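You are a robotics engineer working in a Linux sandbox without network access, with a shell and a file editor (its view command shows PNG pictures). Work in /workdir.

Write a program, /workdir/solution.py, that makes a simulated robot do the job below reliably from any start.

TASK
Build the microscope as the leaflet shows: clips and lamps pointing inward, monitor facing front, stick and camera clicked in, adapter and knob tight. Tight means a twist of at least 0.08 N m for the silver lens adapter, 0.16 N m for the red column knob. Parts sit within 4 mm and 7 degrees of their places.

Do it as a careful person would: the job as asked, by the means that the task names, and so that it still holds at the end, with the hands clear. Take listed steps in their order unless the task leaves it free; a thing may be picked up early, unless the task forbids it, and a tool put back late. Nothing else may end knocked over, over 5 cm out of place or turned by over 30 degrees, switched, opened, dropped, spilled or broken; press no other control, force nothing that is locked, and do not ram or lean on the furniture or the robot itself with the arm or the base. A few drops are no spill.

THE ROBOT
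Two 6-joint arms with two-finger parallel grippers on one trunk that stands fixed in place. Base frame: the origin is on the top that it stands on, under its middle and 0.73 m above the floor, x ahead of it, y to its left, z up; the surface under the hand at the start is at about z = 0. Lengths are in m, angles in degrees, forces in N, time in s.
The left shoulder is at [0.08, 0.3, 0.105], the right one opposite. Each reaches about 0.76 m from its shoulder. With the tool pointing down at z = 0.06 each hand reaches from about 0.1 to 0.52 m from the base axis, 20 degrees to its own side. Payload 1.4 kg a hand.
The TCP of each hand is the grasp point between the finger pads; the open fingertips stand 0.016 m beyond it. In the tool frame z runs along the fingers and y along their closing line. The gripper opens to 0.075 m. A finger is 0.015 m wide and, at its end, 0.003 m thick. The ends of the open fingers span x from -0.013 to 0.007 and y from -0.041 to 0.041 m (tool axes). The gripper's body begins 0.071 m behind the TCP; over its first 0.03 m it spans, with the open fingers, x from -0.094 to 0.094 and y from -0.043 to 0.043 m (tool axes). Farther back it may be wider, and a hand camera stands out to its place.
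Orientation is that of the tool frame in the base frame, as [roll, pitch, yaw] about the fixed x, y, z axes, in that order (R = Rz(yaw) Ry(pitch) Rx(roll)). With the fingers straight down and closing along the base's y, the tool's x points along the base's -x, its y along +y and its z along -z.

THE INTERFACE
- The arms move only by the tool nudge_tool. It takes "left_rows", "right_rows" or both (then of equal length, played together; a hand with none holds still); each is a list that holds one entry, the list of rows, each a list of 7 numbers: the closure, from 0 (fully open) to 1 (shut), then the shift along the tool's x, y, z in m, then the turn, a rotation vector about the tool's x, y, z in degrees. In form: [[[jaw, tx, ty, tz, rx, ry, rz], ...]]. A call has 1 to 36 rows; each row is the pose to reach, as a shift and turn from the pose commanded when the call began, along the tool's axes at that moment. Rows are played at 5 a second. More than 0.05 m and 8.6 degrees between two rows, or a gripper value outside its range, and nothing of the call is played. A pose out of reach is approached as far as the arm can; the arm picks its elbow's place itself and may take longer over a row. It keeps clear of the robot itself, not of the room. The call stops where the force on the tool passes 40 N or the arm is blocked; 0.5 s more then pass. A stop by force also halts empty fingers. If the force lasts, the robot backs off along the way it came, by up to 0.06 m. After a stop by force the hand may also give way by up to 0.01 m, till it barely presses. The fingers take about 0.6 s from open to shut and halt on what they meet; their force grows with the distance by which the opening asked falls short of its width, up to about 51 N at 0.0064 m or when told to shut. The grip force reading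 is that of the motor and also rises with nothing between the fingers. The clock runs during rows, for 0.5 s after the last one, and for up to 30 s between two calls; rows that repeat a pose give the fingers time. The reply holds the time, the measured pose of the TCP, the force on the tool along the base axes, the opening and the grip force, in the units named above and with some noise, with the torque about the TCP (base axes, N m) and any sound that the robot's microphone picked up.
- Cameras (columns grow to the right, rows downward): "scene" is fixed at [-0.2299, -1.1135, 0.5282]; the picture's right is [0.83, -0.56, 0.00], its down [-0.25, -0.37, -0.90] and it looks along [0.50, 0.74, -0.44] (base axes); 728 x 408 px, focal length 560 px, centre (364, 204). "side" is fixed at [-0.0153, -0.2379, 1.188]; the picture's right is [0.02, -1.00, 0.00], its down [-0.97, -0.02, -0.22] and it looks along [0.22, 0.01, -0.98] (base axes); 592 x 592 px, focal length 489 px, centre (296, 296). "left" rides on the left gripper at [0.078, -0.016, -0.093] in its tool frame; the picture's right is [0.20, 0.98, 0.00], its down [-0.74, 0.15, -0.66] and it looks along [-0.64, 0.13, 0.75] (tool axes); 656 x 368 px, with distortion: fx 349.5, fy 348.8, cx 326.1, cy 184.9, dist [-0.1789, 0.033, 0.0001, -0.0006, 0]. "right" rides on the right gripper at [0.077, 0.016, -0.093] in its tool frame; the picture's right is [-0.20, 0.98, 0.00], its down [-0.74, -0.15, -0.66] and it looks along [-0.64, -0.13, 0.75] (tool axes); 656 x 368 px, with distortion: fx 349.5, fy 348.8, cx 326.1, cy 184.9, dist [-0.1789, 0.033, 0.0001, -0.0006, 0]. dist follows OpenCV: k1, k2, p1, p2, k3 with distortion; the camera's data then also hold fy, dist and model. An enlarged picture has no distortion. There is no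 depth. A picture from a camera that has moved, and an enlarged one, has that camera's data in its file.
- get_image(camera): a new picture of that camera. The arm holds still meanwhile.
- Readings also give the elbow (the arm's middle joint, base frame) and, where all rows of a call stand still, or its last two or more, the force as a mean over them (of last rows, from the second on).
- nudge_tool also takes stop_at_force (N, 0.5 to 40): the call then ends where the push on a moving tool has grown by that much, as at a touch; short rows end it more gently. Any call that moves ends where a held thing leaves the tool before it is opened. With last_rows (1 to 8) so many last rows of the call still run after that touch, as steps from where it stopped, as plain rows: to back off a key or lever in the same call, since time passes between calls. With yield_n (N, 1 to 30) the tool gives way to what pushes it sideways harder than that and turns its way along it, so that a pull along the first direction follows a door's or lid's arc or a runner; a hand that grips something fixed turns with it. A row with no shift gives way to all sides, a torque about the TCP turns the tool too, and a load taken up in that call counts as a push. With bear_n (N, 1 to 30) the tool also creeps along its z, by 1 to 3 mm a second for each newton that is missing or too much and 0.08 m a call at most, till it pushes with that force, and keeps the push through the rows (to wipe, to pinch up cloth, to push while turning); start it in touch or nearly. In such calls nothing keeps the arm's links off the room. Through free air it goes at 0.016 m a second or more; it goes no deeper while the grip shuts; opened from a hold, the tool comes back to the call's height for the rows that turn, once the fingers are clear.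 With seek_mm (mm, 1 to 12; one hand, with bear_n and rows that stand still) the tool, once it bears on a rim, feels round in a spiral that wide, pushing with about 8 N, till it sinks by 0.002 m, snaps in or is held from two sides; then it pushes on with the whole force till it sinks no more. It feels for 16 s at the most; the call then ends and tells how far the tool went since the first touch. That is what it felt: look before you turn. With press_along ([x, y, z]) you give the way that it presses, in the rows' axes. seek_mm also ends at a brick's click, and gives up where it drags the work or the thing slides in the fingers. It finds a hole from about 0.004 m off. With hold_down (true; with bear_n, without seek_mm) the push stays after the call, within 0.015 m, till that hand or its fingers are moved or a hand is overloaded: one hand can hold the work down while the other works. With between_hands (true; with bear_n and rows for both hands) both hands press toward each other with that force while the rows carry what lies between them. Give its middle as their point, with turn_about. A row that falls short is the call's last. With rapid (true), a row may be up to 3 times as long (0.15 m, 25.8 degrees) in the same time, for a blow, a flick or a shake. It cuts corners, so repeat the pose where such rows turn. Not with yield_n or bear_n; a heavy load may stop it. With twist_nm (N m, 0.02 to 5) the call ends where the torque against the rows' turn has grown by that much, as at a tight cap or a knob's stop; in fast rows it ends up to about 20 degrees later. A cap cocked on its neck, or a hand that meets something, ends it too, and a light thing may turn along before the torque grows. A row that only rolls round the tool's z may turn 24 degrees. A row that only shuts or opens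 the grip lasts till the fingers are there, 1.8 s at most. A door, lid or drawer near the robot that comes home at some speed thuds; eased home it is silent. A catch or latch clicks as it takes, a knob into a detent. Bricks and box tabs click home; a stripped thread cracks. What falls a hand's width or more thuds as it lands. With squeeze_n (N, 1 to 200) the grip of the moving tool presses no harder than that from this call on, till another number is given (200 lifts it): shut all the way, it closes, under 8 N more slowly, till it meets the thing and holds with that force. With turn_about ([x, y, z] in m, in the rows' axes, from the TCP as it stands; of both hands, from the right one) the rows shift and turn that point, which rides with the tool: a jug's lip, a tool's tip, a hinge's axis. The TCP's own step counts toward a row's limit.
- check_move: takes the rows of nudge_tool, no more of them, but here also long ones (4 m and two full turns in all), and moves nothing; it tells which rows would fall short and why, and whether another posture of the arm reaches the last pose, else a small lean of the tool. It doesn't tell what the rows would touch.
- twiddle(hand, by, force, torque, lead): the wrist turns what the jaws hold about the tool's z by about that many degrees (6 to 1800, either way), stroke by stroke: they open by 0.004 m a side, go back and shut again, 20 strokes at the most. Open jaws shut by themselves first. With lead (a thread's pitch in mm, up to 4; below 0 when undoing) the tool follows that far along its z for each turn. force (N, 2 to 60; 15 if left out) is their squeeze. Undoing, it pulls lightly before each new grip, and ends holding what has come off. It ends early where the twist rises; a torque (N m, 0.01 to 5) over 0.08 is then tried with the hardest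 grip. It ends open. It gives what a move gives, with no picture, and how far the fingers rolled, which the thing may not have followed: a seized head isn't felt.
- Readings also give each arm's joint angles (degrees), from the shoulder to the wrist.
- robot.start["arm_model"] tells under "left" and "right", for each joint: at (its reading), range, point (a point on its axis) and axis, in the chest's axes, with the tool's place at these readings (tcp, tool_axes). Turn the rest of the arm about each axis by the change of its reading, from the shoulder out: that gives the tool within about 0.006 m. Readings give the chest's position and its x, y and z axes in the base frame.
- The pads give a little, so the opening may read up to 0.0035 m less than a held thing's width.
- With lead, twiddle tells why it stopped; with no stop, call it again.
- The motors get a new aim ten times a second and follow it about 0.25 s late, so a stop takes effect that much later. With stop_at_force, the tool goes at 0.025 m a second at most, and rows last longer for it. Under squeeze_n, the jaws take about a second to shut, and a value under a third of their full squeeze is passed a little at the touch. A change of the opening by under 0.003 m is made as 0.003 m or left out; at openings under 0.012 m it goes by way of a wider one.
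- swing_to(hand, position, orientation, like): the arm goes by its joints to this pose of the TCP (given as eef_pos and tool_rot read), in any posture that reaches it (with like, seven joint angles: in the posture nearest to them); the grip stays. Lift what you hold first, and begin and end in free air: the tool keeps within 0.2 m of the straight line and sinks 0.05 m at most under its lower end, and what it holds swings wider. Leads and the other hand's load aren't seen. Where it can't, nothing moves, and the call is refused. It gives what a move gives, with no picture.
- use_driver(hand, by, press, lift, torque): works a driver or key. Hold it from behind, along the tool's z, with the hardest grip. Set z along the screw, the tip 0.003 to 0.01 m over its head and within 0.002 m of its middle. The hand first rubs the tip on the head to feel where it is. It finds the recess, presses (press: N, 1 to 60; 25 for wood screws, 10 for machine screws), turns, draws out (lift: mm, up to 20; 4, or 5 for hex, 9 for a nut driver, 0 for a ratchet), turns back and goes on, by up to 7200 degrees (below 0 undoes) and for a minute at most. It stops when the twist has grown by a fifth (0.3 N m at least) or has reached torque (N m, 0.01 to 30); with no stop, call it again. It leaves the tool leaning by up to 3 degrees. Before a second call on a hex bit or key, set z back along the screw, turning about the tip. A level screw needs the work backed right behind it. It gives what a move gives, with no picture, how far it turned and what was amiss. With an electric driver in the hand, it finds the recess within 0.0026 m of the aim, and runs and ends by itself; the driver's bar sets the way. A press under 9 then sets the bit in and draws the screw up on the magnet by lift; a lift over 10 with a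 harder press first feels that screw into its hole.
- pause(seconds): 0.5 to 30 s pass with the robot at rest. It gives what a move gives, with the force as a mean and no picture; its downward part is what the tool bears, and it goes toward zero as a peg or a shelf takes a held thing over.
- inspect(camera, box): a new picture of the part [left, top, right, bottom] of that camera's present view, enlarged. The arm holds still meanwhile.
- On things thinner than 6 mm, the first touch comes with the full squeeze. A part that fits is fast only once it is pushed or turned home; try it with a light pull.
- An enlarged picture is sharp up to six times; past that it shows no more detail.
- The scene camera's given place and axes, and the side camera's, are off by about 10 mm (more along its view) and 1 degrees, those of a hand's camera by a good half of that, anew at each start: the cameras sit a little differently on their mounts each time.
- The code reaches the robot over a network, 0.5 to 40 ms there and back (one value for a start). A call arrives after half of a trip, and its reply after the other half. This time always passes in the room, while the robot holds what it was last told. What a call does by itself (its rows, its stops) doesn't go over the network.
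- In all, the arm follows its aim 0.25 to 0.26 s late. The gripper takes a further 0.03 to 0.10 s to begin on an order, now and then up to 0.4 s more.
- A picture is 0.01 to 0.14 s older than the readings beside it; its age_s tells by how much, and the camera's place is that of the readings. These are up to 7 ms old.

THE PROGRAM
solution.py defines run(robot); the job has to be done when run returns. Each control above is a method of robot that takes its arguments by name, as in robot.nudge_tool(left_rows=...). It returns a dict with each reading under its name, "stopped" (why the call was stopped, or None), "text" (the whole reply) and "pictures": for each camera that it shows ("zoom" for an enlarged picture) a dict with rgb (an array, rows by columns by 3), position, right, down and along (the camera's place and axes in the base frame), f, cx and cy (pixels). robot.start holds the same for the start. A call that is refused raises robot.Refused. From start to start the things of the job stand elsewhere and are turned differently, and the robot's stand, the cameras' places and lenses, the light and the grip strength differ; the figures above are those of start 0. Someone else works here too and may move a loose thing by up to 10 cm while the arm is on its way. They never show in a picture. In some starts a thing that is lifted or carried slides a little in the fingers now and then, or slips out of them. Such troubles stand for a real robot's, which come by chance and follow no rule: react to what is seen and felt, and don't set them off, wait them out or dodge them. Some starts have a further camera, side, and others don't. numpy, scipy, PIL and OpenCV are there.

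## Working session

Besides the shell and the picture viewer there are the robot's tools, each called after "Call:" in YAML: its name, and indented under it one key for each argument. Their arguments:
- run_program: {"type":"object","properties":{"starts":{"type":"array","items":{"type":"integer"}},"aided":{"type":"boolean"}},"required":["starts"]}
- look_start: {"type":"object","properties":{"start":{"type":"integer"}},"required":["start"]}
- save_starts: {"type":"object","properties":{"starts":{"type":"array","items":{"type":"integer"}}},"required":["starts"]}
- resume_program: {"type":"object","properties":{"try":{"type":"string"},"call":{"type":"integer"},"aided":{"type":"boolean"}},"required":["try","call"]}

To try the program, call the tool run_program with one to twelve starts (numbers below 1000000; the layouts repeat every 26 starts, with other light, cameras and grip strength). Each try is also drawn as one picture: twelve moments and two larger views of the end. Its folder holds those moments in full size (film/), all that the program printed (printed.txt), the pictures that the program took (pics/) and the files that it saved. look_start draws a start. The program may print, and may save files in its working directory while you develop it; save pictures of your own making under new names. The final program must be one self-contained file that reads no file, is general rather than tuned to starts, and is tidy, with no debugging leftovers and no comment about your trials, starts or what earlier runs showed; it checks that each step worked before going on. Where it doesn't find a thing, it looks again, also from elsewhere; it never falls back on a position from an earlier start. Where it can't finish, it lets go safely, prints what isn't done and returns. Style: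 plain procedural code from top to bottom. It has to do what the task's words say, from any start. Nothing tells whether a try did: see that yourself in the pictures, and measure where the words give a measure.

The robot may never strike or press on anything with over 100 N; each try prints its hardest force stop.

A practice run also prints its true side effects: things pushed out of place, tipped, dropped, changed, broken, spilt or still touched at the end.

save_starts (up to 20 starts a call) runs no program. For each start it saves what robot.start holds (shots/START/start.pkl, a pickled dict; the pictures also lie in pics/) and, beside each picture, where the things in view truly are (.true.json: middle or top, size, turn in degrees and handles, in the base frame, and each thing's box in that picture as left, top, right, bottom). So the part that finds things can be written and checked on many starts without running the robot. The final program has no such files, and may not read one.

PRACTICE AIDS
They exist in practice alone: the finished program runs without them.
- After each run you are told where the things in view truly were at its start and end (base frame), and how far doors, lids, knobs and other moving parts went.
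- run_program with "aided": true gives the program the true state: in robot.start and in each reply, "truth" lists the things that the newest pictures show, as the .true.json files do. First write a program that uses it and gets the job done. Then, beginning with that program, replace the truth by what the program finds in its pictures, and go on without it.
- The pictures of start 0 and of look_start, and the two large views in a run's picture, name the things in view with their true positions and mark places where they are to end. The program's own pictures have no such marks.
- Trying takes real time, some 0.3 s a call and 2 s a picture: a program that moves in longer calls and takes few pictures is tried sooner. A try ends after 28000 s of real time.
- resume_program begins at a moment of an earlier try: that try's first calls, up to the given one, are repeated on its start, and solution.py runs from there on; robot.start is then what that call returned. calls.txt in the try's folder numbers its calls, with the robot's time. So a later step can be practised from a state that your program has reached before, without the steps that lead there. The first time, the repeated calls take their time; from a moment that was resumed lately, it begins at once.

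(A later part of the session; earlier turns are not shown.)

```bash
cd /workdir; cat src/10_head.py src/20_shapes.py src/30_kit.py
```

```text
"""Builds the microscope kit as its leaflet shows.

Edge models of the parts are fitted to the hand cameras' pictures. Views of the base calibrate both
arms. Each part then gets a grasp that suits both its place on the table and its seat, is lined up
over the seat by sight, and is put home by feel.

Poses are 4 x 4 matrices in the robot's base frame (metres); the kit's own measures are in mm.
"""
from functools import lru_cache
from itertools import permutations, product
from types import SimpleNamespace

import cv2
import numpy as np
from scipy.optimize import least_squares
from scipy.spatial import ConvexHull
from scipy.spatial.distance import cdist
from scipy.spatial.transform import Rotation

MM = 0.001
DEG = np.pi / 180
UP = np.array([0.0, 0.0, 1.0])


class Trouble(Exception):
    """A step did not work."""


# ---------------------------------------------------------------------------------------------------
# Poses
# ---------------------------------------------------------------------------------------------------

def pose(shift=(0, 0, 0), turn=(0, 0, 0)):
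    """Pose(s) from a shift and a rotation vector."""
    shift, turn = np.broadcast_arrays(np.asarray(shift, float), np.asarray(turn, float))
    T = np.zeros(shift.shape[:-1] + (4, 4))
    T[..., :3, :3] = Rotation.from_rotvec(turn.reshape(-1, 3).copy()).as_matrix().reshape(T[..., :3, :3].shape)
    T[..., :3, 3] = shift
    T[..., 3, 3] = 1
    return T


def at(x=0, y=0, z=0, yaw=0):
    """Upright pose from mm and degrees."""
    return pose(MM * np.array([x, y, z]), yaw * DEG * UP)


def from_vector(x):
    return pose(x[..., :3], x[..., 3:])


def to_vector(T):
    turn = Rotation.from_matrix(T[..., :3, :3].reshape(-1, 3, 3)).as_rotvec()
    return np.concatenate([T[..., :3, 3], turn.reshape(T[..., :3, 3].shape)], -1)


def inv(T):
    return np.linalg.inv(T)


def apply(T, points):
    return np.asarray(points) @ np.swapaxes(T[..., :3, :3], -1, -2) + T[..., None, :3, 3]


def raised(T, height):
    return pose(np.multiply.outer(height, UP)) @ T


def spread(shift, turn, frame=np.eye(4)):
    """Covariance of a pose from deviations (mm, degrees) along and about the axes of a frame given in it."""
    R, p = frame[:3, :3], frame[:3, 3]
    A = np.block([[R, np.cross(p, R.T).T], [np.zeros((3, 3)), R]])
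    return A @ np.diag(np.r_[np.ones(3) * shift * MM, np.ones(3) * turn * DEG] ** 2) @ A.T


# ---------------------------------------------------------------------------------------------------
# Shapes: convex solids with the edges that show in a picture (t: top, b: bottom, s: sides)
# ---------------------------------------------------------------------------------------------------

def solid(corners, lines=(), rings=(), flanks=(), colour=None, bounds=None):
    return SimpleNamespace(corners=corners, lines=list(lines), rings=list(rings), flanks=list(flanks),
                           colour=colour, bounds=bounds, holes=[])


def block(x0, x1, y0, y1, z0, z1, colour=None, edges="tbs", frame=np.eye(4)):
    outline = ((x0, y0), (x1, y0), (x1, y1), (x0, y1))
    c = apply(frame, MM * np.array([(x, y, z) for z in (z0, z1) for x, y in outline]))
    pairs = {"b": [(i, (i + 1) % 4) for i in range(4)], "t": [(4 + i, 4 + (i + 1) % 4) for i in range(4)],
             "s": [(i, i + 4) for i in range(4)]}
    middle = frame @ at((x0 + x1) / 2, (y0 + y1) / 2, (z0 + z1) / 2)
    half = MM * np.abs([x1 - x0, y1 - y0, z1 - z0]) / 2
    return solid(c, [(c[i], c[j]) for e in edges for i, j in pairs[e]], colour=colour, bounds=(inv(middle), half))


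def drum(radius, z0, z1, colour=None, edges="tbs", frame=np.eye(4), top=None):
    ends = MM * np.array([(radius, z0), (top or radius, z1)])
    angles = np.arange(16) * np.pi / 8
    c = apply(frame, [(r * np.cos(a), r * np.sin(a), z) for r, z in ends for a in angles])
    rings = [(frame @ pose(z * UP), r) for e, (r, z) in zip("bt", ends) if e in edges]
    half = np.array([ends[:, 0].max(), MM * abs(z1 - z0) / 2])
    return solid(c, (), rings, [(frame, ends)] if "s" in edges else [], colour, (inv(frame @ at(z=(z0 + z1) / 2)), half))


def cut(body, *holes):
    body.holes = list(holes)
    return body


def faces(corners):
    planes = ConvexHull(corners).equations
    return planes[np.unique(planes.round(5), axis=0, return_index=True)[1]]


def shape(*solids, lines=(), step=1.5 * MM):
    """Joins solids, and samples their edges and their coloured insides."""
    every = [b for s in solids for b in [s] + s.holes]
    points, ways = [np.zeros((0, 3))], [np.zeros((0, 3))]
    for a, b in [line for s in every for line in s.lines] + [MM * np.array(line) for line in lines]:
        n = int(np.clip(np.linalg.norm(b - a) / step, 3, 50))
        points.append(np.linspace(a, b, n + 2)[1:-1])
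        ways.append(np.tile((b - a) / np.linalg.norm(b - a), (n, 1)))
    for frame, radius in [ring for s in every for ring in s.rings]:
        a = np.linspace(0, 2 * np.pi, max(20, int(2 * np.pi * radius / step)), endpoint=False)
        points.append(apply(frame, radius * np.c_[np.cos(a), np.sin(a), 0 * a]))
        ways.append(np.c_[-np.sin(a), np.cos(a), 0 * a] @ frame[:3, :3].T)
    for s in every:
        s.planes = faces(s.corners)
    corners = np.vstack([s.corners for s in solids])
    coloured, inside, colours = [s for s in solids if s.colour], [np.zeros((0, 3))], []
    areas = np.array([ConvexHull(s.corners).area for s in coloured])
    for s, area in zip(coloured, areas):
        cloud = np.random.default_rng(0).uniform(s.corners.min(0), s.corners.max(0), (600, 3))
        within = [(cloud @ b.planes[:, :3].T + b.planes[:, 3]).max(1) < 0 for b in [s] + s.holes]
        inside.append(cloud[within[0] & ~np.any(within[1:], 0)][:int(60 * area / areas.sum())])
        colours += [s.colour] * len(inside[-1])
    return SimpleNamespace(solids=solids, points=np.vstack(points), ways=np.vstack(ways), corners=corners, step=step,
                           flanks=[f for s in solids for f in s.flanks], inside=np.vstack(inside), colours=np.array(colours))


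def distances(points, solids):
    """Signed distance of points from solids whose holes count as filled."""
    nearest = np.full(len(points), np.inf)
    for s in solids:
        frame, half = s.bounds
        p = np.abs(apply(frame, points))
        q = (p if len(half) == 3 else np.c_[np.hypot(p[:, 0], p[:, 1]), p[:, 2]]) - half
        nearest = np.minimum(nearest, np.linalg.norm(np.maximum(q, 0), axis=1) + np.minimum(q.max(1), 0))
    return nearest


# ---------------------------------------------------------------------------------------------------
# The kit. The base's frame lies under its middle, with x toward the column and y to the left.
# ---------------------------------------------------------------------------------------------------

DECK = 16.0                                                       # top of the base
COLUMN_X, COLUMN_TOP, STUD_TOP = 68.6, 184.0, 197.0
STAGE_X, PIN_Y, PIN_TOP, SOCKET_Y = -25.0, 45.0, 36.0, 80.0
SLOT_X, SLOT_Y = 52.0, 62.0
ACROSS = pose(turn=(-90 * DEG, 0, 0))                             # lays a drum along y
LAMP_HEAD = pose((22 * MM, 0, 68 * MM), (0, 2.24, 0))


def collar(half, height, colour):
    return cut(block(-half, half, -half, half, 0, height, colour), block(-11.4, 11.4, -11.4, 11.4, 0, height, edges="t"))


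SHAPES = {
    "base": shape(
        cut(block(-94.8, 94.8, -100, 100, 0, DECK, "pale"),
            *[block(-6.2, 6.2, -6.2, 6.2, 4, DECK, edges="t", frame=at(STAGE_X, y)) for y in (SOCKET_Y, -SOCKET_Y)],
            block(-6.4, 6.4, -2.5, 2.5, 6, DECK, edges="t", frame=at(SLOT_X, SLOT_Y))),
        block(-10.9, 10.9, -10.9, 10.9, DECK, COLUMN_TOP, edges="ts", frame=at(COLUMN_X)),
        drum(3.8, COLUMN_TOP, STUD_TOP, edges="ts", frame=at(COLUMN_X)),
        *[drum(2.4, DECK, PIN_TOP, edges="ts", frame=at(STAGE_X, y)) for y in (PIN_Y, -PIN_Y)]),
    "plate": shape(cut(block(-55, 55, -27.9, 27.9, 0, 10, "blue"),
                       *[drum(2.9, 0, 10, edges="t", frame=at(x)) for x in (PIN_Y, -PIN_Y)])),
    "clip": shape(cut(drum(7.5, 0, 14, "dark"), drum(2.85, 0, 14, edges="t")), block(6, 30, -4, 4, 0, 1.2, "any", "t"),
                  step=1 * MM),
    "holder": shape(block(-20, 20, -85, 85, 0, 18, "wood")),
    "stick": shape(block(-8.9, 8.9, -4.4, 4.4, 0, 36, "red"), block(-6, 6, -2.2, 2.2, -10, 0, edges="bs"), step=1 * MM),
    "lamp": shape(block(-10.8, 10.8, -10.8, 10.8, 0, 22.7, "dark"), block(-5.8, 5.8, -5.8, 5.8, -12, 0, edges="bs"),
                  drum(3.2, 22.7, 62, edges="s"), block(-3, 18, -3, 3, 62, 78, edges=""),
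                  drum(8.5, -6, 8, "dark", "ts", LAMP_HEAD)),
    "long sleeve": shape(collar(15, 78, "dark")),
    "short sleeve": shape(collar(15, 46, "dark")),
    "focus arm": shape(
        collar(18.8, 28, "pale"), block(-73, -18.8, -12.9, 12.9, 0.5, 27.5, "pale", ""),
        cut(drum(25, 0, 28, "pale", frame=at(-93)), drum(18.3, 0, 28, edges="t", frame=at(-93))),
        *[drum(11.8, 12.9 * side, 24 * side, "dark", "ts", at(-42.7, 0, 14) @ ACROSS) for side in (1, -1)],
        lines=[[(-71, y, z), (-18.8, y, z)] for y in (12.9, -12.9) for z in (0.5, 27.5)]),
    "lens": shape(drum(17.9, 0, 52, "dark", "bs"), drum(17.9, 10, 13, edges="tb"), drum(23, 52, 57),
                  drum(20, 57, 84, "dark"), drum(12.3, 84, 92, "grey", "tb", top=11.3)),
    "adapter": shape(drum(17.8, 0, 15.25, "grey"), drum(11.5, 15.25, 22.5, "pale", "s"),
                     drum(11.5, 22.5, 24, edges="t", top=10)),
    "camera": shape(drum(21, 0, 36, "dark"), drum(21, 36, 39, edges="s"), drum(21, 39, 41, edges="t", top=19)),
    "bracket": shape(
        collar(18, 16, "grey"), block(18, 39.3, -10.4, 10.4, 0, 12.25, "grey", ""),
        cut(block(39.3, 147, -11.9, 11.9, 0, 21.7, "grey"), block(42.4, 144, -7.45, 7.45, 5, 21.7, edges="t")),
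        lines=[[(18, y, z), (39.3, y, z)] for y in (10.4, -10.4) for z in (0, 12.25)]),
    "knob": shape(drum(13, 0, 4.4, edges="b"), drum(15.7, 4.4, 14.3, "red"), drum(15.7, 14.3, 18, "red", "t", top=13.9),
                  step=1 * MM),
    "stand": shape(block(-18, 18, -56, 56, 0, 19, "wood")),
    "monitor": shape(block(-7, 7, -50, 50, 0, 80, "any"),
                     lines=[[(-7, -46, z), (-7, 46, z)] for z in (21, 76)] + [[(-7, y, 21), (-7, y, 76)] for y in (46, -46)]),
    # The leaflet, the wall and the neighbouring kits, in the base's frame.
    "surroundings": shape(block(0, 150, -60, 420, 0, 310, edges="", frame=pose((0.175, 0, 0), (0, 33 * DEG, 0))),
                          block(400, 600, -900, 900, 0, 900, edges=""), block(-120, 400, 420, 1100, 0, 110, edges=""),
                          block(175, 400, 420, 1100, 0, 260, edges=""), block(-250, 400, -1100, -600, 0, 100, edges=""),
                          block(175, 400, -1100, -600, 0, 260, edges="")),
    # Room to keep out of while the loose parts, or even the base, have not been found.
    "loose parts": shape(block(-250, 400, -650, 550, 0, 100, edges="")),
    "anything": shape(block(120, 900, -900, 900, 0, 220, edges=""), block(540, 900, -900, 900, 0, 300, edges=""),
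                      block(640, 900, -900, 900, 0, 900, edges="")),
    # The table, the robot's mast and the feet of its arms.
    "fixtures": shape(block(-900, 900, -1200, 1200, -100, 0, edges=""), drum(55, 0, 70, edges=""),
                      block(-200, 30, -35, 35, 0, 900, edges=""),
                      *[b for y in (300, -300) for b in (drum(52, 0, 140, edges="", frame=at(60, y)),
                                                         block(22, 98, y - 102, y + 102, 0, 8, edges=""))]),
}


# What stands in the wooden holders, and where.
CONTENTS = {"holder": {"stick": at(0, -60, 18), "first lamp": at(0, 0, 18), "second lamp": at(0, 60, 18)},
            "stand": {"monitor": at(z=5)}}
# The things that lie loose on the table, the plainest first.
LOOSE = ["holder", "stand", "plate", "knob", "focus arm", "bracket", "camera", "lens", "long sleeve", "short sleeve",
         "adapter", "first clip", "second clip"]


def part(turn, *pinches):
    """The turn after which a part looks the same (0 if round), and its pinches: cost, width, points, closing directions."""
    return SimpleNamespace(turn=turn, pinches=pinches)


PARTS = {
    "holder": part(180),
    "stand": part(180),
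    "plate": part(180, (0, 55.8, [(0, 0, 5)], [90])),
    "clip": part(360, (0, 15, [(0, 0, 8)], [90, 270]), (0.05, 15, [(0, 0, 8)], [30, 60, 120, 150, 210, 240, 300, 330])),
    "stick": part(180, (0, 8.8, [(0, 0, 20)], [90]), (0.1, 17.8, [(0, 0, 20)], [0])),
    "lamp": part(360, (0, 21.6, [(0, 0, 14)], [90, 270]), (0.05, 21.6, [(0, 0, 14)], [0, 180]),
                 (1.5, 17, [(22, 0, 68)], [90, 270])),
    "long sleeve": part(90, (0, 30, [(0, 0, 56)], [90]), (0.05, 30, [(0, 0, 68), (7, 0, 68)], [90])),
    "short sleeve": part(90, (0, 30, [(0, 0, 24)], [90]), (0.05, 30, [(0, 0, 37), (7, 0, 37), (-7, 0, 37)], [90])),
    "focus arm": part(360, (0, 37.6, [(-4, 0, 15)], [90, 270]), (0.1, 37.6, [(-10, 0, 19)], [90, 270]),
                      (0.3, 48, [(-42.7, 0, 14)], [90, 270])),
    "lens": part(0, (0, 40, [(0, 0, 70)], [0])),
    "adapter": part(0, (0, 35.6, [(0, 0, 8)], [0])),
    "camera": part(0, (0, 42, [(0, 0, 18), (0, 0, 30)], [0])),
    "bracket": part(360, (0, 36, [(4, 0, 8)], [90, 270]), (0.05, 36, [(-8, 0, 8)], [90, 270]),
                    (0.25, 23.8, [(50, 0, 12)], [90, 270]), (0.4, 23.8, [(75, 0, 12), (100, 0, 12)], [90, 270])),
    "knob": part(0, (0, 31.4, [(0, 0, 10)], [0])),
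    "monitor": part(360, (0, 14, [(0, 0, 66)], [0, 180]),
                    (0.1, 14, [(0, y, z) for y in (42, -42) for z in (30, 50, 72)], [0, 180]),
                    (0.3, 14, [(0, 47, 55), (0, 47, 70)], [0])),
}

# The leaflet: each part's kind, the thing that takes it, its seat on that thing, how far it comes down into the seat
# in mm, and the turn after which it fits again.
LEAFLET = [
    ("plate", "base", at(STAGE_X, 0, DECK, 90), 20, 180),
    ("clip", "base", at(STAGE_X, PIN_Y, 26, -90), 10, 360),
    ("clip", "base", at(STAGE_X, -PIN_Y, 26, 90), 10, 360),
    ("stick", "base", at(SLOT_X, SLOT_Y, DECK), 10, 180),
    ("lamp", "base", at(STAGE_X, SOCKET_Y, DECK, -90), 12, 360),
    ("lamp", "base", at(STAGE_X, -SOCKET_Y, DECK, 90), 12, 360),
    ("long sleeve", "base", at(COLUMN_X, 0, DECK), 168, 90),
    ("focus arm", "base", at(COLUMN_X, 0, 94), 90, 360),
    ("lens", "focus arm", at(-93, 0, -24), 52, 15),
    ("adapter", "lens", at(0, 0, 84), 8, 15),
    ("camera", "adapter", at(0, 0, 15.25), 9, 15),
    ("short sleeve", "base", at(COLUMN_X, 0, 122), 62, 90),
    ("bracket", "base", at(COLUMN_X, 0, 168, -90), 16, 360),
    ("knob", "base", at(COLUMN_X, 0, COLUMN_TOP), 13, 15),
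    ("monitor", "bracket", at(93.2, 0, 5, 90), 17, 360),
]


def kind_of(name):
    return name.removeprefix("first ").removeprefix("second ")


def shape_of(name):
    return SHAPES[kind_of(name)]
```

```bash
cd /workdir; cat src/40_arm.py src/50_move.py
```

```text
# ---------------------------------------------------------------------------------------------------
# The arms: kinematics, the gap between read and true joints, and the room that they take up
# ---------------------------------------------------------------------------------------------------

SHOULDERS = {"left": np.array([0.06, 0.3, 0.105]), "right": np.array([0.06, -0.3, 0.105])}
AXES = np.array([(0, 0, 1), (0, 1, 0), (0, 1, 0), (0, 1, 0), (-1, 0, 0), (0, 0, -1)], float)
LINKS = np.array([(0, 0, 0), (0.02, 0, 0), (0, 0, 0.264), (0.245, 0, 0.06), (0, 0, -0.074), (0, 0, 0)])
FINGERS_DOWN = pose(turn=(0, np.pi, 0))
FLANGE = pose((-0.044, 0, -0.1662)) @ FINGERS_DOWN
LOWEST = DEG * np.array([-146, -86, -63, -176, -87, -117])
HIGHEST = DEG * np.array([146, 116, 83, -3, 87, 117])
MASSES = np.array([0, 1.4, 1.0, 0.45, 0.4, 0.75])
MASS_CENTRES = np.array([(0, 0, 0), (0, 0, 0.13), (0.12, 0, 0.05), (0, 0, -0.05), (0, 0, -0.01), (0, 0, -0.08)])
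GIVE = DEG * np.array([0, 0.12, 0.05, 0.4, 0.5, 0.3])             # usual bend of each joint per N m
DEAD_BAND = DEG * np.array([0.17, 0.4, 0.38, 0.4, 0.3, 0.35])     # how far a joint trails its aim
HOME = DEG * np.array([0, 25, -15, -10, 0, 0])                    # where the readings of the TCP are best
PARKED = {"left": DEG * np.array([70, -22, 8, -48, 0, 0]), "right": DEG * np.array([-70, -22, 8, -48, 0, 0])}
FULL_OPENING = 75.0


def frames(arm, joints):
    """The frames of the six links and of the tool."""
    T, out = arm.foot, []
    for i in range(6):
        T = T @ pose(LINKS[i], np.multiply.outer(joints[..., i], AXES[i]))
        out.append(T)
    return np.stack(out + [T @ FLANGE], -3)


def tool_pose(arm, joints):
    return frames(arm, joints)[..., 6, :, :]


def joints_for(arm, T):
    """The joints that give tool pose(s) T; NaN where they are out of reach."""
    x, y, z, tcp = np.moveaxis((inv(arm.foot) @ T)[..., :3, :], -1, 0)
    wrist = tcp - 0.1662 * z - 0.044 * x
    waist = np.arctan2(wrist[..., 1], wrist[..., 0])
    c, s = np.cos(waist), np.sin(waist)
    swing = -np.arcsin(np.clip(z[..., 1] * c - z[..., 0] * s, -1, 1))
    pitch = np.arctan2(-z[..., 0] * c - z[..., 1] * s, -z[..., 2])
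    ahead = np.stack([np.cos(pitch) * c, np.cos(pitch) * s, -np.sin(pitch)], -1)
    roll = np.arctan2((y * ahead).sum(-1), -(x * ahead).sum(-1))
    out = np.hypot(wrist[..., 0], wrist[..., 1]) - 0.02 + 0.074 * np.sin(pitch)
    up = wrist[..., 2] + 0.074 * np.cos(pitch)
    upper, fore, span = 0.264, np.hypot(0.245, 0.06), np.hypot(out, up)
    with np.errstate(invalid="ignore"):
        shoulder = np.arctan2(out, up) - np.arccos((upper ** 2 + span ** 2 - fore ** 2) / (2 * upper * span))
        elbow = np.arccos((span ** 2 - upper ** 2 - fore ** 2) / (2 * upper * fore)) - np.arctan2(0.245, 0.06)
    return np.stack([waist, shoulder, elbow, pitch - shoulder - elbow, swing, roll], -1)


def gravity_torques(arm, joints):
    F = frames(arm, joints)[..., :6, :, :]
    centres = (F[..., :3, :3] @ MASS_CENTRES[..., None])[..., 0] + F[..., :3, 3]
    moments = np.flip(np.cumsum(np.flip(centres * MASSES[:, None], -2), -2), -2)
    levers = moments - np.cumsum(MASSES[::-1])[::-1, None] * F[..., :3, 3]
    return (np.cross(levers, -9.81 * UP) * (F[..., :3, :3] @ AXES[..., None])[..., 0]).sum(-1)


def true_joints(arm, read):
    return read + arm.offsets + arm.give * gravity_torques(arm, read)


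def read_joints(arm, true):
    return true - arm.offsets - arm.give * gravity_torques(arm, true - arm.offsets)


def joint_room(arm, joints):
    """Angle left to the nearest joint limit; negative out of reach."""
    read = joints - arm.offsets
    return np.nan_to_num(np.minimum(read - LOWEST, HIGHEST - read), nan=-1).min(-1)


def finger_shape(opening):
    """Both fingers and the rail as the hand's camera sees them, in the tool frame."""
    sections = [(15.6, 5.65, -7.3, 0, 2.87), (-11.5, 5.9, -29.6, 0.77, 7.55), (-47.5, 6, -62.2, 3.05, 22.4),
                (-70, 6, -96, 3.05, 24)]
    solids = [block(-94, 7, -43, 43, -90, -68, edges="")]
    for side in (1, -1):
        rims = [MM * np.array([(x, side * (opening / 2 + y), z) for x, y in
                               ((front, inner), (front, outer), (back, outer), (back, inner))])
                for z, front, back, inner, outer in sections]
        for a, b, edges in zip(rims, rims[1:], ([(1, 5), (3, 7), (0, 1), (0, 3)], [(1, 5), (3, 7)], [])):
            c = np.vstack([a, b])
            solids.append(solid(c, [(c[i], c[j]) for i, j in edges]))
    return shape(*solids, step=1 * MM)


@lru_cache(64)
def arm_balls(hand, opening):
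    """Balls (link, x, y, z, radius) that wrap an arm, all but the last 5 mm of its fingers."""
    balls = [(1, 0, 0, z, 44) for z in (130, 175, 220, 264)] + [(2, x, 0, 60, 40) for x in range(35, 246, 35)]
    balls += [(3, 0, 0, 0, 46), (3, 62, 0, -20, 38), (3, 66, 0, -74, 50), (4, 0, 0, 8, 40)]
    balls += [(6, -44, 0, z, 36) for z in (-100, -120, -140, -160)] + [(6, -82, 0, -100, 24)]
    balls += [(6, x, y, -80, 16) for x in (-86, -65, -44, -23, -3) for y in (-32, -11, 11, 32)]
    side = 1 if hand == "right" else -1
    balls += [(6, -15 + 96 * t, side * 17 * t, -120 + 20 * t, 12) for t in np.linspace(0.15, 0.85, 6)]
    balls += [(6, 81, side * 17, -101, 20)]
    for z, back, inner, outer in ((9.5, -12, 0, 4), (2, -19, 0.3, 5.2), (-6, -25, 0.6, 6.6), (-15, -33, 1, 9),
                                  (-25, -42, 1.6, 13), (-36, -53, 2.3, 18), (-48, -72, 3, 22.5), (-61, -96, 3, 24)):
        r = (outer - inner) / 2
        for x in np.linspace(6 - r, back + r, 2 + int((6 - back) / (8 + r))):
            balls += [(6, x, way * (opening / 2 + inner + r), z, r) for way in (1, -1)]
    return np.array(balls) * [1, MM, MM, MM, MM]


def placed_balls(arm, joints, opening, load=None):
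    """Centres and radii of the balls round an arm, and round its load, at each row of joints."""
    balls = arm_balls(arm.hand, opening)
    if load:
        S = shape_of(load[0])
        skin = apply(load[1], np.vstack([S.corners[::2], S.points[::8], S.inside[::3]]))
        balls = np.vstack([balls, np.c_[np.full(len(skin), 6), skin, np.zeros(len(skin))]])
    F = frames(arm, joints)
    centres = [apply(F[..., link, :, :], balls[balls[:, 0] == link, 1:4]) for link in range(7)]
    return np.concatenate(centres, -2), balls[:, 4]


def clearance(arm, joints, opening, places, load=None, enough=0.02, beside=None):
    """Free distance round the arm at each row of joints, up to enough. The other arm is at beside, or else parked."""
    centres, radii = placed_balls(arm, joints.reshape(-1, 6), opening, load)
    free = np.full(len(centres), enough)
    low, high = (centres - radii[:, None]).min(1) - enough, (centres + radii[:, None]).max(1) + enough

    def keep_off(box, distance):
        rows = np.flatnonzero(((high > box[0]) & (low < box[1])).all(1))
        inside = (np.abs(centres[rows] - box.mean(0)) < np.ptp(box, axis=0) / 2 + radii[:, None] + enough).all(2)
        row, ball = np.nonzero(inside)
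        if len(row):
            np.minimum.at(free, rows[row], distance(centres[rows[row], ball]) - radii[ball])

    for name, T in places.items():
        S = shape_of(name)
        for solids in [S.solids] if len(S.points) else [[s] for s in S.solids]:
            corners = apply(T, np.vstack([s.corners for s in solids]))
            keep_off(np.array([corners.min(0), corners.max(0)]), lambda p: distances(apply(inv(T), p), solids))
    other = arm.job.arms["left" if arm.hand == "right" else "right"]
    theirs, sizes = placed_balls(other, PARKED[other.hand] if beside is None else beside, other.opening)
    keep_off(np.array([theirs.min(0) - 0.05, theirs.max(0) + 0.05]), lambda p: (cdist(p, theirs) - sizes).min(1))
    hand = np.flatnonzero((np.arange(len(radii)) >= 15) & ((radii > 0.017) | (np.arange(len(radii)) % 4 == 0)))
    gaps = np.linalg.norm(centres[:, hand, None] - centres[:, None, :3], axis=-1) - radii[hand, None] - radii[:3]
    return np.minimum(free, gaps.min((1, 2))).reshape(joints.shape[:-1])


# ---------------------------------------------------------------------------------------------------
# Moving
# ---------------------------------------------------------------------------------------------------

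def read_pose(reply, hand):
    turn = Rotation.from_euler("xyz", reply[hand + "_tool_rot"], degrees=True)
    return pose(reply[hand + "_eef_pos"], turn.as_rotvec())


def take_readings(job, reply):
    for arm in job.arms.values():
        arm.read = joints_for(arm.stated, read_pose(reply, arm.hand))
        arm.joints = true_joints(arm, arm.read)
        arm.opening = reply[arm.hand + "_opening"] / MM


def tool(arm):
    return tool_pose(arm, arm.joints)


def play(arm, path, **options):
    """Plays rows of true joints. Each joint's aim is led by its dead band in the way that it moves."""
    for first in range(0, len(path), 36):
        lead, last, aims = np.clip(arm.lead, -DEAD_BAND, DEAD_BAND), arm.read, []
        for joints in read_joints(arm, np.array(path[first:first + 36])):
            lead, last = np.clip(lead + 4 * (joints - last), -DEAD_BAND, DEAD_BAND), joints
            aims.append(joints + lead)
        steps = to_vector(inv(tool_pose(arm.stated, arm.read + arm.lead)) @ tool_pose(arm.stated, np.array(aims)))
        rows = [[1 - arm.jaw / FULL_OPENING, *step[:3], *step[3:] / DEG] for step in steps]
        reply = arm.job.robot.nudge_tool(**{arm.hand + "_rows": [np.array(rows).tolist()]}, **options)
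        take_readings(arm.job, reply)
        guided = reply["stopped"] or "bear_n" in options
        arm.lead = np.zeros(6) if guided else np.clip(aims[-1] - arm.read, -1.5 * DEAD_BAND, 1.5 * DEAD_BAND)
        if reply["stopped"]:
            break
    return reply


def set_jaw(arm, opening, **options):
    """Moves the fingers alone."""
    if opening == arm.jaw and not options:
        return
    arm.jaw = float(np.clip(opening, 0, FULL_OPENING))
    row = [1 - arm.jaw / FULL_OPENING, 0, 0, 0, 0, 0, 0]
    take_readings(arm.job, arm.job.robot.nudge_tool(**{arm.hand + "_rows": [[row] * 3]}, **options))


def joint_line(arm, start, goal, step=0.03):
    """Rows from start to goal, straight in the joints."""
    T = tool_pose(arm, np.linspace(start, goal, 9))
    moves = to_vector(inv(T[:-1]) @ T[1:])
    longest = max(np.linalg.norm(moves[:, :3], axis=1).max() / step, np.linalg.norm(moves[:, 3:], axis=1).max() / (3.5 * step))
    return np.linspace(start, goal, 2 + int(8 * longest))[1:]


def straight_line(arm, goal, step=0.01):
    """Rows that take the tool straight to a pose."""
    start = tool(arm)
    move = to_vector(inv(start) @ goal)
    count = 1 + int(max(np.linalg.norm(move[:3]) / step, np.linalg.norm(move[3:]) / (5 * step)))
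    path = joints_for(arm, start @ from_vector(np.linspace(0 * move, move, count + 1)[1:]))
    if joint_room(arm, path).min() < -3 * DEG:
        raise Trouble("the arm cannot reach that far")
    return path


def glide(arm, goal, step=0.01, within=None):
    """Goes straight to a pose and, given a tolerance in mm, corrects until the tool is that near."""
    for _ in range(7 if within else 1):
        if play(arm, straight_line(arm, goal, step))["stopped"]:
            raise Trouble("the hand met something")
        miss = to_vector(inv(tool(arm)) @ goal)
        if within and np.linalg.norm(miss * [1, 1, 1, 0.06, 0.06, 0.06]) < within * MM:
            break


def obstacles(arm):
    return {name: T for name, T in arm.job.places.items() if not (arm.load and name == arm.load[0])}


def route(arm, goal):
    """Corners of a free way to the goal's joints, found by growing a tree from either end."""
    places, rng = obstacles(arm), arm.job.rng
    ends = np.array([arm.joints, goal])
    at_ends = clearance(arm, ends, arm.opening, places, arm.load)

    def free(a, b):
        path = joint_line(arm, a, b, 0.012)
        from_ends = np.linalg.norm(path[:, None] - ends, axis=-1)
        wanted = np.minimum(0.015, (at_ends - 1.5 * MM + 0.03 * from_ends).min(1))
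        return (clearance(arm, path, arm.opening, places, arm.load) > wanted).all()

    if free(*ends):
        return [goal]
    trees = [[[end]] for end in ends]
    for trial in range(600):
        mine, theirs = trees[trial % 2], trees[1 - trial % 2]
        branch = mine[rng.integers(len(mine))]
        pull = rng.uniform() * (ends[1 - trial % 2] - branch[-1]) * rng.integers(2)
        corner = branch[-1] + pull + rng.uniform(0.1, 0.6) * (rng.normal(size=6) * 0.6 - [0, 0.5, 0.5, 0, 0, 0])
        corner = np.clip(corner, LOWEST + arm.offsets + 3 * DEG, HIGHEST + arm.offsets - 3 * DEG)
        if swing_is_safe(arm, corner) and free(branch[-1], corner):
            mine.append(branch + [corner])
            for other in sorted(theirs, key=lambda b: np.linalg.norm(b[-1] - corner))[:2]:
                if free(corner, other[-1]):
                    way = (mine[-1] + other[::-1])[::1 if trial % 2 == 0 else -1]
                    for i in range(len(way) - 2, 0, -1):
                        if free(way[i - 1], way[i + 1]):
                            del way[i]
                    return way[1:]
    raise Trouble("no free way was found")


def swing_is_safe(arm, joints):
    """Whether the wrist is well ahead of the waist's axis, where a tool pose names one posture only."""
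    wrist = frames(arm, joints)[..., 4, :3, 3] - arm.foot[:3, 3]
    return wrist[..., 0] * np.cos(joints[..., 0]) + wrist[..., 1] * np.sin(joints[..., 0]) > 0.07


def travel(arm, goal):
    corners = [arm.joints] + route(arm, goal)
    path = np.vstack([joint_line(arm, a, b) for a, b in zip(corners, corners[1:])] + [goal])
    if play(arm, path)["stopped"]:
        raise Trouble("the arm met something on its way")


def rise(arm, height=0.3):
    """Straight up, leaning the tool outward no more than the wrist needs."""
    T, path = tool(arm), []
    lean = pose(turn=0.01 * np.array([np.sin(arm.joints[0]), -np.cos(arm.joints[0]), 0]))[:3, :3]
    while T[2, 3] < height:
        T = raised(T, 0.015)
        for _ in range(12):
            if not joints_for(arm, T)[3] < -8 * DEG:
                T[:3, :3] = lean @ T[:3, :3]
        path.append(joints_for(arm, T))
    if path:
        play(arm, path)
```

```bash
cd /workdir; cat src/60_sight.py src/80_plan.py
```

```text
# ---------------------------------------------------------------------------------------------------
# Fitting shapes to pictures. Here poses and points are in the camera's frame.
# ---------------------------------------------------------------------------------------------------

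def project(pic, points):
    return points[..., :2] / np.maximum(points[..., 2:], 1e-3) * pic.f + pic.centre


def ray_span(planes, eye, rays, grow):
    """Where each ray enters and leaves a convex solid."""
    slope = rays @ planes[:, :3].T
    t = (grow - planes[:, 3] - planes[:, :3] @ eye) / np.where(np.abs(slope) < 1e-12, 1e-12, slope)
    return np.where(slope <= -1e-12, t, 0).max(1), np.where(slope > -1e-12, t, 1).min(1)


def hidden(points, things):
    """Which points lie behind any of the things, each a shape, its pose and a margin."""
    out = np.zeros(len(points), bool)
    for S, T, grow in things:
        eye, rays = inv(T)[:3, 3], points @ T[:3, :3]
        for s in S.solids:
            enter, leave = ray_span(s.planes, eye, rays, grow)
            hit = leave > enter
            for hole in s.holes if hit.any() else ():
                first, last = ray_span(hole.planes, eye, rays, 0.2 * MM)
                hit &= (first > enter) | (last < leave)
            out |= hit
    return out


def outline(S, eye):
    """A shape's edge points and their directions, with the flanks of its drums as seen from the eye."""
    points, ways = [S.points], [S.ways]
    for frame, ((r0, z0), (r1, z1)) in S.flanks:
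        x, y, z = apply(inv(frame), [eye])[0]
        ratio = (r0 + (r1 - r0) * (z - z0) / (z1 - z0)) / np.hypot(x, y)
        for angle in np.arctan2(y, x) + np.arccos(ratio) * np.array([1, -1]) if abs(ratio) < 1 else ():
            a, b = apply(frame, [(r * np.cos(angle), r * np.sin(angle), h) for r, h in ((r0, z0), (r1, z1))])
            n = max(3, int(abs(z1 - z0) / S.step))
            points.append(np.linspace(a, b, n + 2)[1:-1])
            ways.append(np.tile((b - a) / np.linalg.norm(b - a), (n, 1)))
    return np.vstack(points), np.vstack(ways)


def in_frame(pic, points, border=4):
    pixels = project(pic, points)
    return (points[..., 2] > 0.01) & (pixels > border).all(-1) & (pixels < pic.size - 1 - border).all(-1)


def visible_edges(pic, S, T, others):
    """The edge points that should show, in the shape's frame, and their normals in the picture."""
    points, ways = outline(S, inv(T)[:3, 3])
    C, D = apply(T, points), ways @ T[:3, :3].T
    along = D[:, :2] - C[:, :2] * D[:, 2:] / np.maximum(C[:, 2:], 1e-3)
    length = np.linalg.norm(along, axis=1)
    keep = np.flatnonzero(in_frame(pic, C) & (length > 0.15))
    keep = keep[~hidden(C[keep], [(S, T, -0.15 * MM), *others])]
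    return points[keep], np.c_[-along[keep, 1], along[keep, 0]] / length[keep, None]


def nearest_edges(pic, pixels, normals, reach):
    """For each point the distance along its normal to the likeliest edge, and that edge's strength."""
    steps = np.arange(-reach - 2, reach + 3)
    line = pixels[:, None] + steps[:, None] * normals[:, None]
    grids = [(line + k * normals[:, None, ::-1] * [1, -1]).astype(np.float32) for k in range(-2, 3)]
    colour = np.mean([cv2.remap(pic.soft, g, None, cv2.INTER_LINEAR, borderMode=cv2.BORDER_REPLICATE) for g in grids], 0)
    slope = np.sqrt(((colour[:, 2:] - colour[:, :-2]) ** 2).mean(2))
    a, b, c = slope[:, :-2], slope[:, 1:-1], slope[:, 2:]
    offsets = steps[2:-2] + np.clip(0.5 * (a - c) / np.minimum(a - 2 * b + c, -1e-6), -0.5, 0.5)
    contrast = b / (2 + 0.05 * colour[:, 2:-2].mean(2))
    strength = np.where((b >= a) & (b > c) & (contrast > 0.6), contrast ** 2 / (contrast ** 2 + 4), 0)
    best = np.arange(len(pixels)), (strength * np.exp(-2 * (offsets / reach) ** 2)).argmax(1)
    return offsets[best], strength[best]


def edge_slopes(pic, T, points, normals):
    """How far each edge moves in the picture for a small change of the pose."""
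    C = apply(T, points)
    g = np.c_[normals, -(normals * C[:, :2]).sum(1) / C[:, 2]] * pic.f / C[:, 2:] @ T[:3, :3]
    return np.c_[g, np.cross(points, g)]


def refine(pic, S, T, guess, cover, others, reaches=(8, 5, 3, 2)):
    """Pulls a pose onto the nearest edges. Gives the pose, the share of edges met and the information gained."""
    prior = inv(cover)
    for reach in reaches:
        points, normals = visible_edges(pic, S, T, others)
        if len(points) < 12:
            return T, 0.0, np.zeros((6, 6))
        pixels = project(pic, apply(T, points))
        offsets, strength = nearest_edges(pic, pixels, normals, reach)
        for scale in reach * np.array([0.5, 0.25, 0.25]):
            error = offsets + ((pixels - project(pic, apply(T, points))) * normals).sum(1)
            weight = strength / (1 + (error / scale) ** 2) ** 2 / reach ** 2
            J = edge_slopes(pic, T, points, normals)
            info = J.T @ (J * weight[:, None])
            T = T @ from_vector(np.linalg.solve(info + prior, J.T @ (weight * error) - prior @ to_vector(inv(guess) @ T)))
    return T, float(np.mean(strength * np.exp(-0.5 * error ** 2))), info


def edge_maps(pic, width):
    """For each of 12 directions, how strong an edge lies within that many pixels."""
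    if width not in pic.maps:
        if width == 0:
            gx, gy = (cv2.Sobel(pic.soft, -1, dx, 1 - dx, scale=0.25) for dx in (1, 0))
            xx, xy, yy = (cv2.blur(m.mean(2), (3, 3)) for m in (gx * gx, gx * gy, gy * gy))
            power = (xx + yy) / (2 + 0.05 * pic.soft.mean(2)) ** 2
            ways = [(float(np.cos(a)), float(np.sin(a))) for a in np.arange(12) * np.pi / 12]
            pic.maps[0] = np.array([((xx * c * c + 2 * xy * c * s + yy * s * s) / (xx + yy + 1e-6)) ** 6 for c, s in ways])
            pic.maps[0] *= power / (power + 4)
        else:
            box = np.ones((width + 1, width + 1))
            pic.maps[width] = np.array([cv2.blur(cv2.dilate(m, box), box.shape) for m in edge_maps(pic, 0)])
    return pic.maps[width]


def colour_map(pic, colour):
    """How well each pixel suits a colour, judged against the table's. Anything but table earns half marks."""
    if colour not in pic.maps:
        ratio = np.log((pic.soft + 4) / (pic.table + 4)).astype(np.float32)
        light, red, blue = ratio.mean(2), ratio[..., 0] - ratio[..., 1], ratio[..., 2] - ratio[..., 1]
        table = np.hypot(red, blue) < 0.07
        light -= np.median(light[table]) if table.mean() > 0.05 else 0
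        thing = np.maximum((red + blue - 0.14 + 0.13 * np.maximum(-0.55 - light, 0)) / 0.035, (np.abs(red - blue) - 0.3) / 0.06)
        grey = [thing, (0.5 - red) / 0.1, (0.45 - np.abs(blue - red)) / 0.1]
        tests = {"any": [thing], "grey": grey, "dark": [thing, (-0.3 - light) / 0.15], "pale": grey + [(light + 0.45) / 0.15],
                 "blue": [(blue - red - 0.45) / 0.12], "red": [(red - 0.75) / 0.12, (blue + 0.15) / 0.1],
                 "wood": [(red - 0.35) / 0.07, (-0.1 - blue) / 0.07]}[colour]
        pic.maps[colour] = 0.5 + 0.25 * (np.tanh(thing / 2) + np.tanh(np.min(tests, 0) / 2))
    return pic.maps[colour]


def sample(pic, image, points, *layer):
    x, y = np.moveaxis(np.clip(project(pic, points) + 0.5, 0, pic.size - 1).astype(int), -1, 0)
    return image[(*layer, y, x)]


def colour_match(pic, S, poses):
    """The share of a shape's inside that is seen in its colour, at each pose."""
    total = sum(sample(pic, colour_map(pic, c), apply(poses, S.inside[S.colours == c])).sum(-1) for c in set(S.colours))
    return total / max(1, len(S.inside))


def fit(pic, S, guess, cover, others, rng):
    """Searches the poses that the covariance allows, narrowing down on the best, and refines those."""
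    points, normals = visible_edges(pic, S, guess, others)
    if len(points) < 12:
        return guess, 0.0, np.zeros((6, 6))
    some = rng.permutation(len(points))[:160]
    points, normals = points[some], normals[some]
    ways = np.round(np.arctan2(normals[:, 1], normals[:, 0]) * 12 / np.pi).astype(int) % 12
    root, best = np.linalg.cholesky(cover), np.zeros((1, 6))
    for width, scale, count, keep in ((8, 1.2, 2500, 60), (4, 0.3, 1500, 30), (2, 0.1, 1000, 200)):
        tried = best[rng.integers(len(best), size=count)] + scale * rng.normal(size=(count, 6))
        tried[0] = 0
        poses = guess @ from_vector(tried @ root.T)
        merit = sample(pic, edge_maps(pic, width), apply(poses, points), ways).mean(1)
        merit = merit + 0.25 * colour_match(pic, S, poses) - 0.002 * (tried ** 2).sum(1)
        best = tried[np.argsort(-merit)[:keep]]
    results = []
    while len(best) and len(results) < 3:
        results.append(refine(pic, S, guess @ from_vector(root @ best[0]), guess, cover, others))
        best = best[np.linalg.norm(best - best[0], axis=1) > 1]
    return max(results, key=lambda r: r[1] + 0.25 * colour_match(pic, S, r[0]))


# ---------------------------------------------------------------------------------------------------
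# Choosing grasps that lead from where a part lies to where it goes
# ---------------------------------------------------------------------------------------------------

PAD = MM * np.array([-2, 0, 7])                                   # the spot of the fingers that pinches
TIPS = MM * np.array([(5.7, 0, 15.7), (-7.5, 0, 15.7)])
BACK = pose(np.outer([0, -0.017, -0.035], UP))                    # the way in and out along the fingers
WIDER = 16                                                        # opening beyond a part's width, to come round it
LOOSER = 10                                                       # the same, to leave it
EXTRA_MOVE = 0.45                                                 # cost of handing a part over or putting it down
YAWS = np.array([at(yaw=yaw) for yaw in range(0, 360, 15)])


def symmetries(name):
    return YAWS[::PARTS[kind_of(name)].turn // 15 or 1]


def above_floor(T):
    return raised(T, np.maximum(0, 2 * MM - apply(T, TIPS)[..., 2].min(-1)))


def hand_balls(hand, width, grip):
    """Centres and radii of the balls round an open hand on its way in to a grip."""
    balls = arm_balls(hand, width + WIDER)
    balls = balls[balls[:, 0] == 6]
    return apply(grip @ BACK[::2], balls[:, 1:4]).reshape(-1, 3), np.tile(balls[:, 4], 2)


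def grips_for(name, hand):
    """The ways to hold a part: tool poses in its frame, the widths pinched and a cost for being second best."""
    found = []
    for cost, width, points, azimuths in PARTS[kind_of(name)].pinches:
        for point, azimuth, tilt in product(points, azimuths, range(-102, 103, 6)):
            grip = above_floor(at(*point, azimuth - 90) @ pose(turn=(0, tilt * DEG, 0)) @ FINGERS_DOWN @ pose(-PAD))
            centres, radii = hand_balls(hand, width, grip)
            if (distances(centres, shape_of(name).solids) - radii).min() > 4 * MM:
                found.append((grip, width, cost + 0.001 * abs(tilt) + 0.05 * (tilt > 0)))
    poses, widths, costs = map(np.array, zip(*found))
    return SimpleNamespace(poses=poses, widths=widths, costs=costs)


def strain_of(ease):
    return np.where(ease > 0.1, 1.5 * (1 - np.minimum(ease, 1)) ** 2, np.inf)


def strain(arm, tools, openings, lift, places):
    """How hard it is to come in to tool poses and lift from them: 0 with room to spare, infinite if it cannot be done."""
    poses = np.concatenate([tools[..., None, :, :] @ BACK, raised(tools[..., None, :, :], lift * np.array([0.3, 0.6, 1]))], -3)
    joints = joints_for(arm, poses)
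    ease = np.where(swing_is_safe(arm, joints), joint_room(arm, joints) / (8 * DEG), -1).min(-1)
    for opening in np.unique(openings):
        some = (ease > 0.1) & (openings == opening)
        if some.any():
            ease[some] = np.minimum(ease[some], clearance(arm, joints[some], opening, places, enough=5 * MM).min(-1) / (5 * MM))
    return strain_of(ease)


def strain_on_table(arm, rests, grips, places):
    tools = above_floor(rests[:, None] @ grips.poses)
    return np.where(np.abs(tools[..., 2, 1]) < 0.25, strain(arm, tools, grips.widths + WIDER, 0.03, places), np.inf)


def strain_at_goal(arm, goals, grips, widths, depth, stroke, places):
    """The strain at each of the goals' turns, counting the stroke of a screwed part on from there."""
    each = strain(arm, goals[:, None] @ grips, widths + LOOSER, depth + 4 * MM, places)
    return np.max([np.roll(each, step, 0) for step in range(1 + stroke // 15)], 0)


def free_spots(name, spots, places):
    """Those of the spots that leave room all round a part."""
    radius = np.linalg.norm(shape_of(name).corners[:, :2], axis=1).max()
    room = [distances(apply(inv(T), spots + 0.01 * UP), shape_of(other).solids) for other, T in places.items()
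            if other != "fixtures"]
    return spots[np.min(room, 0) > radius + 0.02]


def plan_passes(job, name, grips, costs, places):
    """For each hand and grip, the least cost of going on by handing the part over in the air, and how that is done."""
    spots = free_spots(name, job.rng.uniform((0.26, -0.15, 0.12), (0.42, 0.15, 0.24), (600, 3)), places)[:200]
    meetings = pose(spots, job.rng.normal(size=spots.shape) * 0.3) @ YAWS[job.rng.integers(len(YAWS), size=len(spots))]
    passes = {}
    for giver, taker in permutations(job.arms.values()):
        give, take, after = grips[giver.hand], grips[taker.hand], costs[taker.hand]
        best, how = passes[giver.hand] = np.full(len(give.poses), np.inf), [None] * len(give.poses)
        if np.isinf(after.min()):
            continue
        giving = np.full((len(meetings), len(best)), np.nan)
        hands = [hand_balls(giver.hand, width, grip) for width, grip in zip(give.widths, give.poses)]
        for j, turn in product(np.argsort(after)[:16], symmetries(name)[::max(1, len(symmetries(name)) // 4)]):
            grip, width = turn @ take.poses[j], take.widths[j]
            receiving = strain(taker, meetings @ grip, np.full(len(meetings), width + WIDER), 0.02, places)
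            new = (receiving < 0.3) & np.isnan(giving[:, 0])
            giving[new] = strain(giver, meetings[new, None] @ give.poses, give.widths + WIDER, 0.02, places)
            both = np.nan_to_num(giving, nan=np.inf, posinf=np.inf) + receiving[:, None]
            centres, radii = hand_balls(taker.hand, width, grip)
            for i in np.flatnonzero(both.min(0) + after[j] < best):
                gap = (cdist(hands[i][0], centres) - hands[i][1][:, None] - radii).min()
                cost = both[:, i].min() + after[j] + strain_of(gap / (10 * MM))
                if cost < best[i]:
                    best[i] = cost
                    how[i] = SimpleNamespace(arm=taker, grip=grip, width=width, place=meetings[both[:, i].argmin()])
    return passes


def plan_moves(job, name, goal, depth, stroke):
    """How to take a part so that it can come down by depth into its goal and be turned there by stroke.

    Where no one grasp does well, the plan has a hand-over, or a better place on the table to take it from."""
    places = {other: T for other, T in job.places.items() if other != name}
    turns = symmetries(name)
    grips = {hand: grips_for(name, hand) for hand in job.arms}
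    taking = {hand: strain_on_table(job.arms[hand], job.places[name] @ turns, g, places) + g.costs / 5
              for hand, g in grips.items()}
    onward = {hand: strain_at_goal(job.arms[hand], goal @ turns, g.poses, g.widths, depth, stroke, places).min(0) + g.costs
              for hand, g in grips.items()}

    def cheapest(hand, after, receivers=None, rests=None):
        costs = taking[hand] + after
        turn, i = np.unravel_index(costs.argmin(), costs.shape)
        return SimpleNamespace(cost=costs.min(), arm=job.arms[hand], place=job.places[name] @ turns[turn],
                               grip=grips[hand].poses[i], width=grips[hand].widths[i],
                               receiver=receivers and receivers[i], rest=None if rests is None else rests[i])

    plans = [cheapest(hand, onward[hand]) for hand in grips]
    if min(plan.cost for plan in plans) > 0.2 + EXTRA_MOVE:
        passes = plan_passes(job, name, grips, onward, places)
        for hand, (costs, receivers) in passes.items():
            plans.append(cheapest(hand, costs + EXTRA_MOVE, receivers))
            onward[hand] = np.minimum(onward[hand], costs + EXTRA_MOVE)
        spots = free_spots(name, job.rng.uniform((0.2, -0.6, 0), (0.42, 0.6, 0), (200, 3)), places)
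        for spot in spots[:10] if shape_of(name).corners[:, 2].min() > -MM else ():
            if min(plan.cost for plan in plans) < 0.3 + min(costs.min() for costs in onward.values()) + EXTRA_MOVE:
                break
            rests = (pose(spot) @ YAWS).reshape(len(turns), -1, 4, 4)
            there = {hand: strain_on_table(job.arms[hand], rests.reshape(-1, 4, 4), g, places).reshape(*rests.shape[:2], -1)
                     for hand, g in grips.items()}
            after = np.min([(there[hand] + onward[hand] + grips[hand].costs / 5).min((0, 2)) for hand in grips], 0)
            for hand in grips:
                costs = (there[hand] + after[:, None]).reshape(len(YAWS), -1)
                plans.append(cheapest(hand, costs.min(0) + EXTRA_MOVE, rests=(pose(spot) @ YAWS)[costs.argmin(0)]))
    return min(plans, key=lambda plan: plan.cost)
```

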